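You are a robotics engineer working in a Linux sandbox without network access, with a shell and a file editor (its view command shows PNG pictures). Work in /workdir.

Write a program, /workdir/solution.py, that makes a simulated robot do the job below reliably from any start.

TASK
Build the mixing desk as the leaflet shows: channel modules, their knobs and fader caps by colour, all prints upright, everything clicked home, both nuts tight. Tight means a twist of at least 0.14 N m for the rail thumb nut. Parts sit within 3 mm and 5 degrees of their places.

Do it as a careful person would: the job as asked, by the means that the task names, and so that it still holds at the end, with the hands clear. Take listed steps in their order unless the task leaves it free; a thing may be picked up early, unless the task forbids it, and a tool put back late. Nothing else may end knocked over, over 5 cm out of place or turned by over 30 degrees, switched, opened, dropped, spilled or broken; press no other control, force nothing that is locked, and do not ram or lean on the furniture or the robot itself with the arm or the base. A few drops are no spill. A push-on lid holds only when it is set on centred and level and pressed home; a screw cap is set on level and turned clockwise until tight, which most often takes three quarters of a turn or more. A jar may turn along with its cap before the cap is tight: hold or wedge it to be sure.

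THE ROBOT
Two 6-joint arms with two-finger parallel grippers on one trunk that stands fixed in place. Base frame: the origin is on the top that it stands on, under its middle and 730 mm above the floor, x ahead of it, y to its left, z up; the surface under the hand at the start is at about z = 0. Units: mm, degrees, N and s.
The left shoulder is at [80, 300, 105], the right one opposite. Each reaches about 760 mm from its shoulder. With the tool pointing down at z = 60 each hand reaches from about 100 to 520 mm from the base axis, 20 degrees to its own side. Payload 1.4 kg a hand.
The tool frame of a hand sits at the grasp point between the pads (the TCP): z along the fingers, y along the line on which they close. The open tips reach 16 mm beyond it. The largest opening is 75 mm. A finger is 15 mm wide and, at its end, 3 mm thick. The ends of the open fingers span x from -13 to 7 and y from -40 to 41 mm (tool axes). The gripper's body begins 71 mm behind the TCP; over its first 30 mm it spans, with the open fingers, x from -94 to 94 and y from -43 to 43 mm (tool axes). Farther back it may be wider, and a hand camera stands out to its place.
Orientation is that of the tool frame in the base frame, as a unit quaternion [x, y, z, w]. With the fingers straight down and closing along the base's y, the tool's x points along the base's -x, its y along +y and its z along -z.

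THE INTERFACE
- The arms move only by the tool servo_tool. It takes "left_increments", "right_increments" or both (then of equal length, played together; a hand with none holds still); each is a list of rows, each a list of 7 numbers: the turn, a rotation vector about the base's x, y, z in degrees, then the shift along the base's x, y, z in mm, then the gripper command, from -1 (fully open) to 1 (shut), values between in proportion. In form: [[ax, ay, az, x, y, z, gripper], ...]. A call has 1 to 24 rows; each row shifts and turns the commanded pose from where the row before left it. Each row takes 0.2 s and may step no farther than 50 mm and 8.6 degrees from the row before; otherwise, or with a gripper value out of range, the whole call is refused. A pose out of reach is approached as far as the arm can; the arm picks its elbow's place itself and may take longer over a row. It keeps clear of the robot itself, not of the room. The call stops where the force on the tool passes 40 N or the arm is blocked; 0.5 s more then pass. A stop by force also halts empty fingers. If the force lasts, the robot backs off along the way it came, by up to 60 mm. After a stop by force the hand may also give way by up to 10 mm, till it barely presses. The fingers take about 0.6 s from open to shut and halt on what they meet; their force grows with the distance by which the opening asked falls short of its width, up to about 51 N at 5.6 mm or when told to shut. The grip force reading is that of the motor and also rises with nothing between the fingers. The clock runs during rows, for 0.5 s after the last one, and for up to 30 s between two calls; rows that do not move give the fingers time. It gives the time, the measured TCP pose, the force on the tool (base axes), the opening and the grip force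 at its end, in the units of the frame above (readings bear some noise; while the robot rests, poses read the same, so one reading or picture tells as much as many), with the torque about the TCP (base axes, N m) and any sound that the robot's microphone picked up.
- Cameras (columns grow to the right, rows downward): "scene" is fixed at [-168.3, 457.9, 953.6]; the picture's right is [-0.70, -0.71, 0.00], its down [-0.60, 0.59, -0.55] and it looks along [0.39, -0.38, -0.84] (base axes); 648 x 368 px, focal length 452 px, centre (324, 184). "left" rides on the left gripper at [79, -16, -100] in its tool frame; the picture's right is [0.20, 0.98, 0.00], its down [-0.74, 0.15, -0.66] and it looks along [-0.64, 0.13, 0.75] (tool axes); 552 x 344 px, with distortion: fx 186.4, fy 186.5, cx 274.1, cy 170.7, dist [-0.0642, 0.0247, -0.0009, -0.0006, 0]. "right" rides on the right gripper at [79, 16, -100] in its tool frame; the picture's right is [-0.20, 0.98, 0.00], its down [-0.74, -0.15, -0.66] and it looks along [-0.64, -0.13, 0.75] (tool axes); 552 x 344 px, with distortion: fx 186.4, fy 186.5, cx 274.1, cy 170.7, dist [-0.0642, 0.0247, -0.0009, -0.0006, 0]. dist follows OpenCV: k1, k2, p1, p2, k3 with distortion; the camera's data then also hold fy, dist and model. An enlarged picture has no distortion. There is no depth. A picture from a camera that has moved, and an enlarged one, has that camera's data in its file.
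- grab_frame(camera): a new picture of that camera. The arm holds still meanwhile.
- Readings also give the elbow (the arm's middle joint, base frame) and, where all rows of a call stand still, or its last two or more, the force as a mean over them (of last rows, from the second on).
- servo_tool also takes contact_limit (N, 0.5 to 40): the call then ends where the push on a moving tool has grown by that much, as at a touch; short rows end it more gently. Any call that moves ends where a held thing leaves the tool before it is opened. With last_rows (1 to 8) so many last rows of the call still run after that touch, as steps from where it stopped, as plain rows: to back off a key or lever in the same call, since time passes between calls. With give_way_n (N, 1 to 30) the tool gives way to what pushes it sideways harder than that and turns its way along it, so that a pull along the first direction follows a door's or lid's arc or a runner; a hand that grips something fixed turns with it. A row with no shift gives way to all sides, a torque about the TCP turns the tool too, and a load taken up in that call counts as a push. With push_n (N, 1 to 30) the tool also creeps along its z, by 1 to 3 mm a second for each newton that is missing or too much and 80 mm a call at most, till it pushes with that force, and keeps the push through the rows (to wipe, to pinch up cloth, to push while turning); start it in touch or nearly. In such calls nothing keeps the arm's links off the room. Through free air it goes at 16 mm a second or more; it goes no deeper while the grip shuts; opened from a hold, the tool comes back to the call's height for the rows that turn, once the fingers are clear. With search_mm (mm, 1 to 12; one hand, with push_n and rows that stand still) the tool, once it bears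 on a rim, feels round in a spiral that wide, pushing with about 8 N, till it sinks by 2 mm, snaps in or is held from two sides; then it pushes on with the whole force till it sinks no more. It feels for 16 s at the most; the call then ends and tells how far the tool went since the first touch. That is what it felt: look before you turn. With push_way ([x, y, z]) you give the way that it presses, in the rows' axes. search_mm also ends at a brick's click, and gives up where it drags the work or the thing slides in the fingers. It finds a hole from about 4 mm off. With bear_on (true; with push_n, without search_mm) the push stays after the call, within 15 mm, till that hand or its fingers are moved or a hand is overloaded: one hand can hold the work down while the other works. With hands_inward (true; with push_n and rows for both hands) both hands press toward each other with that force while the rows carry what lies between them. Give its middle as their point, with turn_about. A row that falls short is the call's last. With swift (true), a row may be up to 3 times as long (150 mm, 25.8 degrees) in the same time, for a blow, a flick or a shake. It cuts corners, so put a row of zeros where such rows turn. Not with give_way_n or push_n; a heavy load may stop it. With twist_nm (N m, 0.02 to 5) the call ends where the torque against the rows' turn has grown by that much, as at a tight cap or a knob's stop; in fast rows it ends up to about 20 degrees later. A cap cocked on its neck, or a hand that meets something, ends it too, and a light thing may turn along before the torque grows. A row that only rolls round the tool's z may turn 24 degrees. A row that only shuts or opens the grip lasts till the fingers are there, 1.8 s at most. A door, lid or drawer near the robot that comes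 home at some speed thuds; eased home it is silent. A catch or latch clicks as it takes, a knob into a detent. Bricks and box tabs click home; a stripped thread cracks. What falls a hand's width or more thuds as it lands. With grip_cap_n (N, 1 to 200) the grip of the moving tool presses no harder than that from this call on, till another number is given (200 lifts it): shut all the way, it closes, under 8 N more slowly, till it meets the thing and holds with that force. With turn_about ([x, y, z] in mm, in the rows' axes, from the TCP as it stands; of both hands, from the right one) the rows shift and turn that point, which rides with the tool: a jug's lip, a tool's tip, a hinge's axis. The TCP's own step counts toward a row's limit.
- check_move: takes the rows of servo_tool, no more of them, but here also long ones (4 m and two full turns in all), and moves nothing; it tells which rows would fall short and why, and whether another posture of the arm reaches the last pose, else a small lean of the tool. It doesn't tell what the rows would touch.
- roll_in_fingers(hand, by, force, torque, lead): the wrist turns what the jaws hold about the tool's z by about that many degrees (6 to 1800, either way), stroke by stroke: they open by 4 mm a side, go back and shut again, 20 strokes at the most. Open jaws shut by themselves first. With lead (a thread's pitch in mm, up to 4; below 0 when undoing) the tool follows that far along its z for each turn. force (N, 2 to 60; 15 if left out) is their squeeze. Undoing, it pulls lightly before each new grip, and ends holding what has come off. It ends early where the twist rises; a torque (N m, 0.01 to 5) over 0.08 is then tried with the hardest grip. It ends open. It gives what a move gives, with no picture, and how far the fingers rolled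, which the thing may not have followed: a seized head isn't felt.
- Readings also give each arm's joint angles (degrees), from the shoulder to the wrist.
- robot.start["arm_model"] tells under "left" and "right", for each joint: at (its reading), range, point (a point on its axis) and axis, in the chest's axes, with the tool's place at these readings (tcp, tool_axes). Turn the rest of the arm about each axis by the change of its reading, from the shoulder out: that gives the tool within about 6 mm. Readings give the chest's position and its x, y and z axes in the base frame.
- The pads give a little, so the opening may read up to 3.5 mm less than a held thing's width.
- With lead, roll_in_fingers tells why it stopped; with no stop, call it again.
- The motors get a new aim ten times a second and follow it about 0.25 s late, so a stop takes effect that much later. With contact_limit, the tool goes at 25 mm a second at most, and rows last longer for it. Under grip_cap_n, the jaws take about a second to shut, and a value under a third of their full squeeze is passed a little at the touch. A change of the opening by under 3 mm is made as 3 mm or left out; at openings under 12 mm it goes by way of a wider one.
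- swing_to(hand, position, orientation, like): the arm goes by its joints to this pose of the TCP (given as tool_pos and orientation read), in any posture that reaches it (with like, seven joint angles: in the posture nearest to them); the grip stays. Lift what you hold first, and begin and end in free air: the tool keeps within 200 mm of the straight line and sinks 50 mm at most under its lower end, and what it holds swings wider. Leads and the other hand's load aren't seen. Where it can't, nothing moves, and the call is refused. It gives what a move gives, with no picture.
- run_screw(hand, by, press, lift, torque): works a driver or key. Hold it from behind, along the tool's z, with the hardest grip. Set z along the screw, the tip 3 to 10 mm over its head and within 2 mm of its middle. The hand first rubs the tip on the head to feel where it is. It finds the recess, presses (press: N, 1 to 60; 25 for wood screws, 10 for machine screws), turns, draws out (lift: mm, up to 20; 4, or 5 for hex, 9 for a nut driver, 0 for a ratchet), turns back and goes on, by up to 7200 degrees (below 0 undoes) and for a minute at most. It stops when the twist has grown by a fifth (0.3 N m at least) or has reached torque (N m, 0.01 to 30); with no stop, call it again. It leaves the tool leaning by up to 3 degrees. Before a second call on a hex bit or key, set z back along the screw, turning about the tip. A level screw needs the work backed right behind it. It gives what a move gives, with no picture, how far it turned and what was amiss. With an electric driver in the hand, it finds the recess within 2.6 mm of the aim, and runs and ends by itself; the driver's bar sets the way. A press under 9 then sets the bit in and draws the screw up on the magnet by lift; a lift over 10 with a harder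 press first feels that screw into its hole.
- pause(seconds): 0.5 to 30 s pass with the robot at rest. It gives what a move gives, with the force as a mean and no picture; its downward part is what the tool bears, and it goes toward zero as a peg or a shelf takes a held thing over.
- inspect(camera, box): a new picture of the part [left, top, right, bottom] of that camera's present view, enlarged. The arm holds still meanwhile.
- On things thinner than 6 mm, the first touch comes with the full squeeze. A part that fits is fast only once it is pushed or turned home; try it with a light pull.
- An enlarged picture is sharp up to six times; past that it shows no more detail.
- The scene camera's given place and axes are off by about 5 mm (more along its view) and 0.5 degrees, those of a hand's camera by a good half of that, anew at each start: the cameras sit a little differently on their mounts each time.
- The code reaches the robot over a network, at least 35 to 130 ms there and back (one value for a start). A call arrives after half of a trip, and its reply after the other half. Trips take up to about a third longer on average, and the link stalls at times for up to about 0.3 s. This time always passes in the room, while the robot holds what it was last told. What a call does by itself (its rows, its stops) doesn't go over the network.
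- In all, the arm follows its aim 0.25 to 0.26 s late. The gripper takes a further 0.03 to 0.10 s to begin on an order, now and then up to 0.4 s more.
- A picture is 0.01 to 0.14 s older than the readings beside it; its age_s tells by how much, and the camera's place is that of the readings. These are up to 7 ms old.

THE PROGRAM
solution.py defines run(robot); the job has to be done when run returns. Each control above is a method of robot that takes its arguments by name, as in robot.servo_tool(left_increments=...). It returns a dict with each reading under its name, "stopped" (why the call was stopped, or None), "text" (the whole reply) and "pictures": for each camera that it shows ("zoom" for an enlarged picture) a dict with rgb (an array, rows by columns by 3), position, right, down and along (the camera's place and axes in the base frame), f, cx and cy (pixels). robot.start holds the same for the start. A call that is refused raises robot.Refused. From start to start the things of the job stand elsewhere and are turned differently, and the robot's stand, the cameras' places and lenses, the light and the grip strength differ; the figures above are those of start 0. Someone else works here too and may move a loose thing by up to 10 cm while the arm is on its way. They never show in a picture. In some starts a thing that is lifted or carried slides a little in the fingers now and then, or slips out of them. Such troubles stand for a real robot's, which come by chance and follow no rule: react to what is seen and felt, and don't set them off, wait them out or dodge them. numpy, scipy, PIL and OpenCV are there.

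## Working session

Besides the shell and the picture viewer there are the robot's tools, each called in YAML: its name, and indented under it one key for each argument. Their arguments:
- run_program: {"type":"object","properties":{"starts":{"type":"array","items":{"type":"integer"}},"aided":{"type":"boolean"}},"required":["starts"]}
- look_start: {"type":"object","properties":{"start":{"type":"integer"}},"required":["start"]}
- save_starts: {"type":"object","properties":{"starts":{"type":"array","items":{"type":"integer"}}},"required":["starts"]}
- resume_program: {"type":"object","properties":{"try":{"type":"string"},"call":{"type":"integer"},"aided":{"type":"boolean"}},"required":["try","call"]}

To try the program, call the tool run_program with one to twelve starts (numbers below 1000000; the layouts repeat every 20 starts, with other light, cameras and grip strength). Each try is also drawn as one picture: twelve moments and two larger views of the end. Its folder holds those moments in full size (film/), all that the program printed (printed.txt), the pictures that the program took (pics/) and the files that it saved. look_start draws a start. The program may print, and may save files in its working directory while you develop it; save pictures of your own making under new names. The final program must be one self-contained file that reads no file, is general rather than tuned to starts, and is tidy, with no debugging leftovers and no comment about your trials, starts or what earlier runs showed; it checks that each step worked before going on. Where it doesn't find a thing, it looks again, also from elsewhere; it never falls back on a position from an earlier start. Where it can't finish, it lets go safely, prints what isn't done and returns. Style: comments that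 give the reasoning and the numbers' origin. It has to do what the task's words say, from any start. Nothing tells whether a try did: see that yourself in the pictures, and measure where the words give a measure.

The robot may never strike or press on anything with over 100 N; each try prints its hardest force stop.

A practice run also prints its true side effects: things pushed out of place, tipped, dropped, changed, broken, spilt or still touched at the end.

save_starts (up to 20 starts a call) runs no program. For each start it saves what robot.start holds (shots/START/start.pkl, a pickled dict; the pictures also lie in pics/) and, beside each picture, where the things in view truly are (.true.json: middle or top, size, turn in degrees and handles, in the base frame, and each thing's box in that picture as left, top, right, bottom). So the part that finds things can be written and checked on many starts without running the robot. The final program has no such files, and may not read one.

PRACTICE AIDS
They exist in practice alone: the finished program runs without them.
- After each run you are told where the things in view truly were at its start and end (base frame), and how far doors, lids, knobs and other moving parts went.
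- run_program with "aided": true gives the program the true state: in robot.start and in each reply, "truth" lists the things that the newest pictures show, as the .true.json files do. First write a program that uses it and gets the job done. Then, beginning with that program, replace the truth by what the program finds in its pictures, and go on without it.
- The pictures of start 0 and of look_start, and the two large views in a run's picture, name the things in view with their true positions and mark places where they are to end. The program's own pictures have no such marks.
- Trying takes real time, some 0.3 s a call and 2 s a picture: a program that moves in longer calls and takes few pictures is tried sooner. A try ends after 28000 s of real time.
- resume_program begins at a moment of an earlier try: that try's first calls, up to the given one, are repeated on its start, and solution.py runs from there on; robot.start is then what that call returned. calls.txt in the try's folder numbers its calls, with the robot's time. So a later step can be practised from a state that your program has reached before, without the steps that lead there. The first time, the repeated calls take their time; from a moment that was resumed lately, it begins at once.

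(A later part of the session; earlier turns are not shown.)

```bash
cd /workdir; cat src/45_parts.py src/50_bench.py
```

```text
# --------------------------------------------------------------------------
# The parts
# --------------------------------------------------------------------------

HALF_TURNS = (turn(X, 180), turn(Y, 180), turn(Z, 180))
# Between two pictures the camera's own pose is off by about DRIFT. Far from the desk,
# where the calibration is less sure, or after a nudge, a part may seem as far as ASTRAY.
DRIFT, ASTRAY = leeway(0.4, 1.0), leeway((2, 2, 5), (7, 7, 2.5))
# How far a part that rests on a known surface may be from its pose in the map.
RESTING = leeway((0.6, 0.6, 3), (2, 2, 1))

Holds = namedtuple("Holds", "T width cost")


def pinching(middle, axis, angle, flip, depth):
    """The tool's pose that shuts along an axis, its fingertips so far past a point."""
    sideways = at(middle) @ nudge(np.r_[swing(Y, axis), 0, 0, 0])
    return sideways @ turn(Y, angle) @ turn(Z, flip) @ at(0, 0, depth - TIP)


class Part:
    """A part of the kit, its seat and what is known of where it is.

    Each kind sets:
    same      turns that leave it as it is
    alike     turns that leave only its body's outline about as it is
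    rests     turns from upright into the ways it can lie on a flat top, best first
    holder    its pose in a holder on the board, whose edges make it hard to spot there
    slender   whether, out of that holder, any straight edge may pass for it
    carded    whether it plugs in by a card, and so ends just where it should
    stands    whether upright is one of these, or needs a rack or a lucky balance
    lean      how far off a rest it may be let go and still fall into it
    pinches   where to hold it: the point between the pads, their axis, the width, a cost
    depths    how far the fingertips may pass that point, each with a cost
    entry     the way from where it first meets its seat till it is home
    feet      the points that have to meet their holes
    push      the most force (N) to push it home with, or 0 if it is no push fit
    thread    how much of the entry has to be screwed
    slides    how much of the entry it may slide by itself
    slip      about how far it may sink in the fingers and still be held
    nearer    how much nearer to the camera it is than its outline says, as measured by touch
    """

    same, alike, rests, slender = (HERE,), HALF_TURNS, (HERE,), False
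    # Push fits take up to 30 N; at 40 N the robot would back off.
    holder, least_score, long, push, thread, slides, nearer = None, 0.62, False, 31, 0, 0, 0
    carded, stands, lean, slip, depths = False, True, 24, 4, ((4, 0), (1.5, 0.5), (-1, 1.5))

    def __init__(self, name, shape, seat, tone="metal"):
        self.name, self.shape, self.seat, self.tone = name, shape, seat, tone
        self.skin = np.vstack([s.skin(4) for s in shape.solids])
        self.T, self.doubt, self.evidence, self.last_seen = None, None, None, np.zeros(3)
        # While it has not been seen, the arms keep clear of where it is likely to be.
        self.likely = self.holder
        # A nut is seated once it is on its stud, but done only when it is tight.
        self.seated = self.done = False
        # How often it has been put down or sought in vain, and from where it has been seen.
        self.layovers, self.lost, self.bearings = 0, 0, []

    @property
    def middle(self):
        return apply(self.T, self.shape.centre)

    @property
    def goal(self):
        """How far the hand has to be able to take it."""
        return at(0, 0, self.thread + self.slides) @ self.seat

    @property
    def lift(self):
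        """How far to raise it, to be clear of its seat or of what it lay on."""
        return self.entry - self.thread - self.slides + 15

    @property
    def flips(self):
        middle = self.shape.centre
        return np.array([at(middle) @ R @ at(-middle) for R in (HERE, *self.alike)])

    def clears(self, hold, opening):
        """The gap between the part and a hand that is open so far."""
        hand = hand_balls(round(opening), 1)
        return (self.shape.gaps(apply(hold, hand[:, :3])) - hand[:, 3] / 2).min()

    def holds(self):
        """Tool poses in its frame at which only the pads touch it, with widths and costs."""
        holds = []
        for (middle, axis, width, cost), flip, angle, (depth, toll) in itertools.product(
                self.pinches, (0,) if isinstance(self, Round) else (0, 180), range(0, 360, 10),
                self.depths):
            T = pinching(middle, axis, angle, flip, depth)
            if self.clears(T, width + 2) > -0.5:
                holds.append((T, width, cost + toll))
        return Holds(*map(np.array, zip(*holds)))

    def lying(self, R, middle):
        """Its pose when so turned, with its middle above a point of a flat top."""
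        T = R @ at(-self.shape.centre)
        return at(middle[:2], middle[2] - apply(T, self.skin)[:, 2].min()) @ T

    def credible(self, view, found, share=0.35):
        """Whether a fit is good, with at least that share of the part's upper half in view."""
        points = apply(found.T, self.skin)
        return (found.score > self.least_score
                and view.shows(points[points[:, 2] > points[:, 2].mean()]).mean() > share)

    def marked_down(self, view, found):
        """The fit with a lower score, by how much of its paint lies outside its outline."""
        if self.tone not in TONES or found.score < self.least_score:
            return found
        scale = view.focal[0] / norm(apply(found.T, self.shape.centre) - view.eye)
        outside = 1 - view.covered((solid, found.T) for solid in self.shape.solids)
        away = cv2.distanceTransform(outside, cv2.DIST_L2, 3) / scale
        paint = view.tones[self.tone] & (away < 8) & ((away == 0) | (view.taken == 0))
        patches = cv2.connectedComponents(paint.view(np.uint8))[1]
        own = away[np.isin(patches, patches[paint & (away == 0)])]
        return found._replace(score=found.score * (1 - 2 * (own > 1.5).sum() / (len(own) + 1)))

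    def wears_its_tone(self, view, T):
        inside = view.covered([(self.shape.solids[0], T)])
        colours = view.rgb[inside > 0]
        shares = {tone: mask.mean() for tone, mask in tones(colours[None]).items()}
        most = max(shares.values())
        if self.tone in shares:
            return shares[self.tone] > max(0.03, 0.7 * most)
        around = np.median(view.rgb[cv2.dilate(inside, disc(12)) > inside].max(1))
        grey = np.ptp(colours, axis=1) < 0.28 * colours.max(1)
        black = (colours.max(1) < 0.6 * around).mean()
        return most < 0.2 and (black > 0.15 if self.tone == "black" else
                               black < 0.3 and grey.mean() > 0.4)

    def suppose(self, T):
        """Begin anew from a rough pose."""
        self.T, self.doubt = T, leeway(5, 4) ** 2
        self.evidence, self.bearings = np.zeros(len(self.flips)), []

    def adopt(self, view, found, floor):
        """Begin anew from a first sighting."""
        self.suppose(found.T)
        self.bearings.append((view.eye - self.middle)[:2])
        # True sightings have a merit of 1.5 to 8 times the radius, shadows far less.
        if not self.study(view, floor) or self.evidence.max() < self.shape.radius:
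            self.T = None

    def forget(self, nearby=False):
        if self.T is not None:
            self.last_seen, self.likely, self.T = self.middle, self.T if nearby else None, None

    def study(self, view, floor):
        """Add what a picture tells of its pose and of which way round it is."""
        T, spread = self.T, np.linalg.cholesky(self.doubt + DRIFT ** 2)
        near, far = (fit([(self.shape, T)], view, within) for within in (spread, ASTRAY))
        if far.score > near.score + 0.05:
            T, spread = far.T, leeway(2, 2)
        first = T @ inv(self.flips[self.evidence.argmax()])
        fits = [self.marked_down(view, self.refit(view, first @ flip, spread, floor))
                for flip in self.flips]
        if not self.credible(view, max(fits, key=merit)):
            return False
        self.evidence += [merit(found) for found in fits]
        best = fits[self.evidence.argmax()]
        self.T, self.doubt = best.T, best.covariance
        return True

    def refit(self, view, T, spread, floor):
        """A picture tells little of a part's distance and lean; that it rests on something
        tells more. Only where that fits worse may it lean on what is not in the map."""
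        free = fit([(self.shape, T)], view, spread)
        resting = fit([(self.shape, self.settled(free.T, view.eye, floor))], view, RESTING)
        return resting if merit(resting) > 0.85 * merit(free) else free

    def settled(self, T, eye, floor):
        """The pose that it would sink into while its middle stays on the line of sight."""
        for _ in range(4):
            points, middle = apply(T, self.skin), apply(T, self.shape.centre)
            # The map makes things a little wider than they are.
            below = np.min([floor.height_at(points + 2 * aside) for aside in (X, Y, -X, -Y)], 0)
            # Each point rises with two leans (by degree) and with the middle.
            rises = np.c_[np.radians(np.cross(points - middle, Z))[:, :2], np.ones(len(points))]
            lowest = linprog(Z, -rises, points[:, 2] - below, bounds=[(-6, 6)] * 2 + [(None, None)])
            if not lowest.success:
                break
            *leans, rise = lowest.x
            shift = at_height(eye, middle - eye, middle[2] + rise) - middle
            T = nudge(np.r_[leans, 0, shift], middle) @ T
        return T

    @property
    def sure(self):
        """Whether it has shown clearly, and its prints and holes have told which way round
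        it is by 12 mm of edges. Four further looks have to do in any case."""
        second, best = np.sort(self.evidence)[-2:]
        return best > max(second + 12, 3.5 * self.shape.radius) or len(self.bearings) > 4


class Module(Part):
    # On a flat top it leans on its card or its shaft. On its side it can be held only ahead
    # of the card or behind it.
    rests = (HERE, *turn(X, (32.5, -32.5, 90, -90, 140, -140)))
    stands, lean, long = False, 16, True
    pinches = [((x, 0, 10), Y, 34.6, abs(x) / 30) for x in (-24, 0, 24)]
    pinches += [((x, 0, 9.85), Z, 19.7, 2) for x in (-50, 51)]
    carded, entry, feet = True, CARD_DEPTH, [(x, 0, -CARD_DEPTH) for x in (-35, 35)]
    nearer = 0.7


class Rail(Part):
    same, alike, rests = (HERE, turn(Z, 180)), (turn(Y, 90),), (HERE, turn(Y, -90))
    lean, long, depths = 32, True, ((4, 0), (0, 0.3), (-3.5, 1))
    pinches = [((0, y, 10), axis, width, abs(y) / 15)
               for y in (-20, 0, 20) for axis, width in ((X, 18), (Z, 20))]
    entry, feet, push = STUD_HEIGHT - TAB_HEIGHT, [(0, y, 0) for y in (-52, 52)], 0
    # The fingertips may meet the modules before it is quite down.
    slides = 7


class Round(Part):
    same, alike = turn(Z, np.arange(0, 360, 15)), (turn(X, 180),)
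    rests, feet = turn(X, (0, 90, 180)), [(0, 0, 0)]


class Knob(Round):
    entry = SHAFT_HEIGHT - KNOB_GAP

    @property
    def pinches(self):
        return [(self.shape.centre, Y, 2 * norm(self.shape.corners[:, :2]).mean(), 0)]


class Nut(Round):
    # It tips over its collar's edge at 40 degrees.
    lean, pinches = 16, [((0, 0, 9.2), Y, 21.8, 0)]
    entry, push, thread = STUD_HEIGHT - TAB_HEIGHT - RAIL_HEIGHT, 0, 6


class Aerial(Round):
    rests, stands, holder, slender = turn(X, (0, 90)), False, at(AERIAL_BLOCK, BLOCK_TOP), True
    pinches = [((0, 0, z), Y, 13.9 - z / 15, z / 60) for z in (27, 47, 62)]
    entry, feet, slip, nearer = PLUG_DEPTH, [(0, 0, -PLUG_DEPTH)], 7, 1.5

    def refit(self, view, T, spread, floor):
        if norm((place(T) - place(self.holder))[:2]) > 12 or angle_between(T[:3, 2], Z) > 15:
            return super().refit(view, T, spread, floor)
        # In its block it stands upright at a known height, which its outline tells poorly.
        found, centre = fit([(self.shape, T)], view, spread), self.shape.centre
        middle = at_height(view.eye, apply(found.T, centre) - view.eye, BLOCK_TOP + centre[2])
        return found._replace(T=fit([(self.shape, at(middle - centre))], view, RESTING).T)


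class Cap(Part):
    same, alike = (HERE, turn(Z, 180)), turn(X, (90, 180, 270))
    rests = (HERE, turn(X, 90), turn(Y, 90), turn(X, 180))
    pinches = [((0, 0, 8), Y, 15.6, 0), ((0, 0, 8), X, 23.6, 0.3), ((0, 0, 8), Z, 16, 1)]
    entry, feet = TANG_HEIGHT - CAP_GAP, [(x, 0, 0) for x in (-4, 4)]
    # It clicks at about 10 N; if it is stuck, much more would roll it off its tang.
    push = 17


class Battery(Part):
    rests = (HERE, *turn(Y, (33, -33, 90, -90)), *turn(X, (90, -90, 180)))
    stands, lean, nearer = False, 8, 1.7
    # Lengthwise it leaves only 2.5 mm to each open finger.
    pinches = [((0, y, 14), X, 33.8, abs(y) / 30) for y in (-14, 0, 14)]
    pinches += [((0, 0, 13), Y, 70, 7)] + [((0, y, 13), Z, 26, 3) for y in (-29, 29)]
    carded, entry, feet = True, CARD_DEPTH, [(0, y, -CARD_DEPTH) for y in (-20, 20)]


class Meter(Part):
    rests = (HERE, *turn(X, (23, -23, 90, -90)), *turn(Y, (90, -90, 180)))
    stands, lean, nearer, holder = False, 16, 0.9, at(METER_RACK, RACK_TOP)
    pinches = [((0, 0, 12), X, 38, 0), ((0, 0, 12), Y, 52, 0.3)]
    carded, entry, feet = True, CARD_DEPTH, [(x, 0, -CARD_DEPTH) for x in (-14, 14)]

    def wears_its_tone(self, view, T):
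        # Its face is not black, but tells enough by its print.
        return angle_between(T[:3, 2], view.eye - place(T)) < 70 or super().wears_its_tone(view, T)


def kit():
    """All parts, in the leaflet's order."""
    modules = [Module(f"{c} module", module_shape(c), at(SLOTS[c], 0), c) for c in PAINTS]
    rail = Rail("rail", rail_shape(), at(np.mean(STUDS, 0), TAB_HEIGHT))
    nut = nut_shape()
    nuts = [Nut(f"{side} nut", nut, at(stud, TAB_HEIGHT + RAIL_HEIGHT))
            for side, stud in zip(("left", "right"), STUDS)]
    knobs = [Knob(f"{m.tone} knob", knob_shape((8.9, 8.1), 17, 6.95, PAINTS[m.tone]),
                  m.seat @ at(GAIN_X, 0, MODULE_HEIGHT + KNOB_GAP), m.tone) for m in modules]
    caps = [Cap(f"{m.tone} fader cap", cap_shape(m.tone),
                m.seat @ at(FADER_X, 0, MODULE_HEIGHT + CAP_GAP), m.tone) for m in modules]
    return [*modules, rail, *nuts, *knobs, *caps,
            Battery("battery", battery_shape(), at(BATTERY_SEAT, 0), "orange"),
            Meter("meter", meter_shape(), at(METER_SLOT, 0), "black"),
            Knob("master knob", master_shape(), at(MASTER_SHAFT, KNOB_GAP)),
            Knob("phones knob", knob_shape((11.8, 10.9), 17, 9.25), at(PHONES_SHAFT, KNOB_GAP),
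                 "black"),
            Aerial("aerial", aerial_shape(), at(AERIAL_SOCKET, 0.5), "black")]


# --------------------------------------------------------------------------
# The work place: finding the desk, calibrating against it, choosing views
# --------------------------------------------------------------------------

DESK, FURNITURE = desk_shape(), board_shape()
# The desk's dark grey top shows each camera's colour cast.
DESK_TOP, DESK_GREY = 10.0 * np.mgrid[-9:10, -13:14, :1].reshape(3, -1).T, (62, 65, 70)
# The leaflet on its easel, and the wall behind the board.
BACKDROP = Shape([Solid(rectangle((165.5, 344), (-184, 237), BOARD),
                        rectangle((307, 344), (-184, 237), 229)),
                  box((344, 400), (-900, 900), (TABLE, 700))], pitch=2000)
# From an arm's foot: its plate and waist, and what it takes up when it is parked.
PEDESTAL = Shape([box((-36, 42), (-104, 104), (-115, -97)), drum((52, 52), (-115, 45), sides=12)],
                 pitch=400)
PARKED = Shape([box((-60, 340), (-60, 60), (-115, 380))], pitch=800)
PARKING = 70
# From the base frame: the mast between the arms.
MAST = Shape([drum((58, 58), (-10, 40), sides=12), drum((46, 46), (40, 90), sides=12),
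              drum((32, 32), (90, 700), sides=12)], pitch=800)


def spot_desk(view, top):
    """A rough pose of the desk, whose top lies at about that height.

    The picture is laid flat and matched with the light marks on the desk. An
    uncalibrated camera is off by some degrees, so its lean is searched too.
    """
    cell, half = 2.5, 180
    bright = np.clip(view.rgb.max(-1), 0, 255).astype(np.uint8)
    marks = np.clip(bright - cv2.medianBlur(bright, 21).astype(np.float32), 0, 60)
    grid = cell * np.moveaxis(np.mgrid[-half:half, -half:half, :1][..., 0], 0, -1)
    ahead = view.eye + 200 * view.T[:3, 2]
    patterns = {}
    for yaw in range(-20, 21, 4):
        pattern = np.zeros((104, 124), np.float32)
        for mark in (m for m in DESK.marks if m.light >= 0):
            ring = apply(turn(Z, yaw), mark.outline)[:, 1::-1] / cell + (62, 52)
            cv2.fillPoly(pattern, [np.rint(16 * ring).astype(np.int32)], 0.6 + 0.4 * mark.light,
                         shift=4)
        patterns[yaw] = cv2.GaussianBlur(pattern, (0, 0), 1.2)
    # Some grain keeps blank stretches from matching by chance.
    grain = np.random.default_rng(0).uniform(0, 8, grid.shape[:2]).astype(np.float32)
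    guesses = []
    for pitch, roll, rise in itertools.product((-3.5, 0, 3.5), (-3.5, 0, 3.5), (-14, 0, 14)):
        plane = nudge(np.array([pitch, roll, 0, 0, 0, rise]), view.eye) @ at(ahead[:2], top)
        pixels = view.project(apply(plane, grid)).astype(np.float32)
        flat = cv2.GaussianBlur(cv2.remap(marks, pixels, None, cv2.INTER_LINEAR), (0, 0), 0.8)
        for yaw, pattern in patterns.items():
            _, match, _, (column, row) = cv2.minMaxLoc(
                cv2.matchTemplate(flat + grain, pattern, cv2.TM_CCOEFF_NORMED))
            guesses.append((match, plane @ at(grid[row + 52, column + 62]) @ turn(Z, yaw)))
    guesses.sort(key=lambda guess: -guess[0])
    best = max((fit([(DESK, T)], view, leeway(2, 6)) for _, T in guesses[:3]), key=merit)
    # The slots repeat, so the match may be one slot off.
    return max((fit([(DESK, best.T @ at(0, aside, 0))], view, leeway(1.5, 4), np.zeros(3))
                for aside in (0, SLOT_PITCH, -SLOT_PITCH)), key=merit)


def good_desk(found, least=0.6):
    return found.score > least and found.length > 700


class Bench:
    """The two arms and all that is known to stand around them."""

    def __init__(self, robot, parts):
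        self.arms = [Arm(robot, "left"), Arm(robot, "right")]
        self.parts, self.chance = parts, np.random.default_rng(1)
        self.fixtures, self.floor = [], None
        # The desk stands loose on its board; all is placed from where it stood at first.
        self.desk = HERE

    def in_reach(self, points):
        """Which places of the table a hand can get at."""
        feet = np.array([place(arm.stand)[:2] for arm in self.arms])
        near = norm(points[..., None, :2] - feet).min(-1) < 640
        return near & (points[..., 0] > feet[:, 0].mean() - 80) & (points[..., 0] < 315)

    def other(self, arm):
        return self.arms[arm is self.arms[0]]

    def furnish(self):
        feet = [arm.base(arm.errors) for arm in self.arms]
        mast = at((place(feet[0]) - place(feet[1])) / 2) @ feet[1]
        mast[:3, :3] = self.arms[0].stand[:3, :3]
        self.fixtures = [(DESK, self.desk), (FURNITURE, HERE), (BACKDROP, HERE),
                         (MAST, mast @ at(-60, 0, -105)), *((PEDESTAL, F) for F in feet)]
        self.floor = Room(self.fixtures + [(p.shape, p.T) for p in self.parts if p.seated])

    def placed(self, but=None):
        return [(p.shape, p.T) for p in self.parts if p.T is not None and p is not but]

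    def things(self, but=None):
        return self.fixtures + self.placed(but)

    def room(self, arm, but=None):
        """What an arm has to keep clear of while the other is parked."""
        other = self.other(arm)
        parked = other.base(other.errors) @ turn(Z, PARKING * other.sign)
        unseen = [(p.shape, p.likely) for p in self.parts if p.T is None and p.likely is not None]
        return Room([*self.placed(but), *unseen, (PARKED, parked)], self.floor)

    def parking(self, arm):
        return np.r_[PARKING * arm.sign, TUCKED[1:]]

    def parked(self, arm):
        return abs(arm.q - self.parking(arm)).max() < 3

    def park(self, arm):
        if not self.parked(arm):
            arm.travel(self.room(arm), self.parking(arm))

    def go(self, arm, goal, but=None):
        self.park(self.other(arm))
        arm.travel(self.room(arm, but), goal)

    def attempt(self, arm, goal):
        """Go to a lookout, if a way can be found; there are always others to choose."""
        with contextlib.suppress(Setback):
            self.go(arm, goal)
            return True

    def viewpoint(self, arm, point, wish, distance, but=None):
        """The cheapest lookout that shows a point from about that far, and its cost.

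        wish gives a further cost for joint angles and the places of the camera.
        """
        q = lookouts()
        C = arm.camera(q)
        local = apply(inv(C), point)
        slope = abs(local[:, :2] / np.maximum(local[:, 2:], 1) - (0, -0.1)) / (1.0, 0.6)
        steep = angle_between(place(C) - point, Z)
        cost = (slope.max(1) ** 2 + (steep / 35) ** 2 + ((norm(local) - distance) / 70) ** 2
                + abs(q - arm.q).max(1) / 150 + wish(q, place(C)) + 99 * (slope.max(1) > 1))
        best = np.argsort(cost)[:300]
        around, hand = self.room(arm, but), hand_balls(round(arm.span), arm.sign)
        above = np.r_[point[:2], max(point[2], around.height_at(point)) + 3]
        hidden = hand_shape(round(arm.span)).hides(
            apply(arm.mount, local[best]), place(arm.mount), 10)
        fine = ~hidden & around.shows(above, place(C[best]))
        fine &= arm.clearance(self.room(arm), q[best], hand) > 30
        return (cost[best][fine][0], q[best][fine][0]) if fine.any() else (np.inf, None)

    def visit(self, point, wish, distance, but=None):
        """Bring the better placed camera to look at a point; returns its arm, if any."""
        offers = []
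        for arm in self.arms:
            cost, q = self.viewpoint(arm, point, wish, distance, but)
            offers.append((cost + 0.5 * self.parked(arm), q, arm))
        for _, q, arm in sorted(offers, key=lambda offer: offer[0]):
            if q is not None and self.attempt(arm, q):
                return arm

    def sweep(self, centre, size, margin):
        """Wide views that between them show a rectangle of the table, then a margin round it."""
        def outside(points):
            return norm(np.maximum(abs(points - centre)[:, :2] - np.divide(size, 2), 0))

        def whim(q, eyes):
            return self.chance.uniform(0, 1, len(q))

        cells = np.mgrid[-500:340:30, -890:900:30, :1].reshape(3, -1).T.astype(float)
        cells[:, 2] = self.floor.height_at(cells) + 8
        cells = cells[self.in_reach(cells) & (self.floor.gaps(cells, np.zeros(1)) > 15)
                      & (cells[:, 2] < 10) & (outside(cells) < margin)]
        focus = place(min(self.arms, key=self.parked).tool)
        while len(cells):
            first = np.argmin(outside(cells) + 0.3 * norm(cells - focus))
            focus = cells[norm(cells - cells[first]) < 160].mean(0)
            arm = self.visit(focus, whim, 260)
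            done = norm(cells - cells[first]) < 35
            if arm:
                view = arm.look(self.things())
                done |= view.shows_well(cells)
                yield arm, view
            cells = cells[~done]

    def find_desk(self):
        """Swing the drawn-in arms about until one sees the desk; from then on all is placed
        from it. Nothing is known yet of what stands where, so the hands go up first."""
        for arm in self.arms:
            arm.follow([arm.aim - 8 * SHOULDER, np.r_[arm.aim[0], TUCKED[1:]]])
        for waist, arm in itertools.product((-35, 0, -60, 30), self.arms):
            arm.follow([np.r_[waist * arm.sign, TUCKED[1:]]])
            desk = spot_desk(arm.look([]), -TABLE)
            arm.follow([self.parking(arm)])
            if good_desk(desk):
                yaw = rotvec(desk.T)[2]
                for each in self.arms:
                    each.stand = inv(at(place(desk.T)[:2], -TABLE) @ turn(Z, yaw)) @ each.foot
                return self.furnish()
        raise Setback("the desk is not to be seen")

    def calibrate(self, arm):
        """Look at the desk in postures that differ as much as they can."""
        def novelty(q, eyes):
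            apart = [norm((q - known) / (40, 25, 25, 25, 20, 60)) for known, *_ in arm.sightings]
            return self.chance.uniform(0, 1, len(q)) - 1.5 * np.min(apart or [0], 0)

        greys = []
        for _ in range(16):
            _, q = self.viewpoint(arm, np.zeros(3), novelty, 260)
            if q is None or not self.attempt(arm, q):
                continue
            view = arm.look(self.placed(), np.zeros(3), 150)
            desk = (fit([(DESK, HERE)], view, arm.spread(), np.zeros(3)) if arm.sightings
                    else spot_desk(view, 0))
            # Enlarged, the bare desk shows over 0.8 of its edges, and a false fit under 0.7.
            if arm.sightings and not good_desk(desk, 0.74):
                desk = spot_desk(view, 0)
            if good_desk(desk, 0.74):
                # Once more from close by, so that the first guess does not pull on it.
                arm.learn(view, fit([(DESK, desk.T)], view, leeway(1, 3), np.zeros(3), False))
                greys.append(np.median(view.paint(apply(desk.T, DESK_TOP)), 0))
            if len(arm.sightings) >= 8:
                tint = np.median(unit(np.array(greys) / DESK_GREY), 0)
                arm.cast = tint / tint.mean()
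                return self.furnish()
        raise Setback(f"the {arm.name} arm could not be calibrated")

    def fit_desk(self, view, spread, guess=HERE):
        """Fit the desk with the parts whose cards have clicked into it. The pose returned is
        the move by which they seem to lie off their places."""
        items, others = [(DESK, guess @ self.desk)], []
        for part in self.parts:
            if part.done and part.carded:
                items.append((part.shape, guess @ part.seat))
            elif part.T is not None:
                others.append((part.shape, guess @ part.T if part.seated else part.T))
        found = fit(items, view.behind(others), spread, np.zeros(3))
        return found._replace(T=found.T @ inv(self.desk))

    def check_desk(self):
        """See whether the desk has been shifted, by up to 12 cm, and take its seats along."""
        middle = place(self.desk)
        arm = self.visit(middle, lambda q, eyes: 0, 260)
        if not arm:
            return
        view, spread = arm.look([], middle, 200), leeway((0.5, 0.5, 5), (10, 10, 2))
        found = self.fit_desk(view, spread)
        if not good_desk(found, 0.7):
            shifts = 24.0 * np.mgrid[-5:6, -5:6, :1].reshape(3, -1).T
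            found = max((self.fit_desk(view, spread, at(s)) for s in shifts), key=merit)
        found = self.fit_desk(view, leeway(1, 4), found.T)
        step = step_of(found.T, middle) * (0, 0, 1, 1, 1, 0)
        # Anything less may as well be the calibration's error.
        if good_desk(found) and (norm(step[3:]) > 3 or abs(step[2]) > 0.7):
            move = nudge(step, middle)
            self.desk = move @ self.desk
            for part in self.parts:
                part.seat, part.T = move @ part.seat, move @ part.T if part.seated else part.T
            self.furnish()
```

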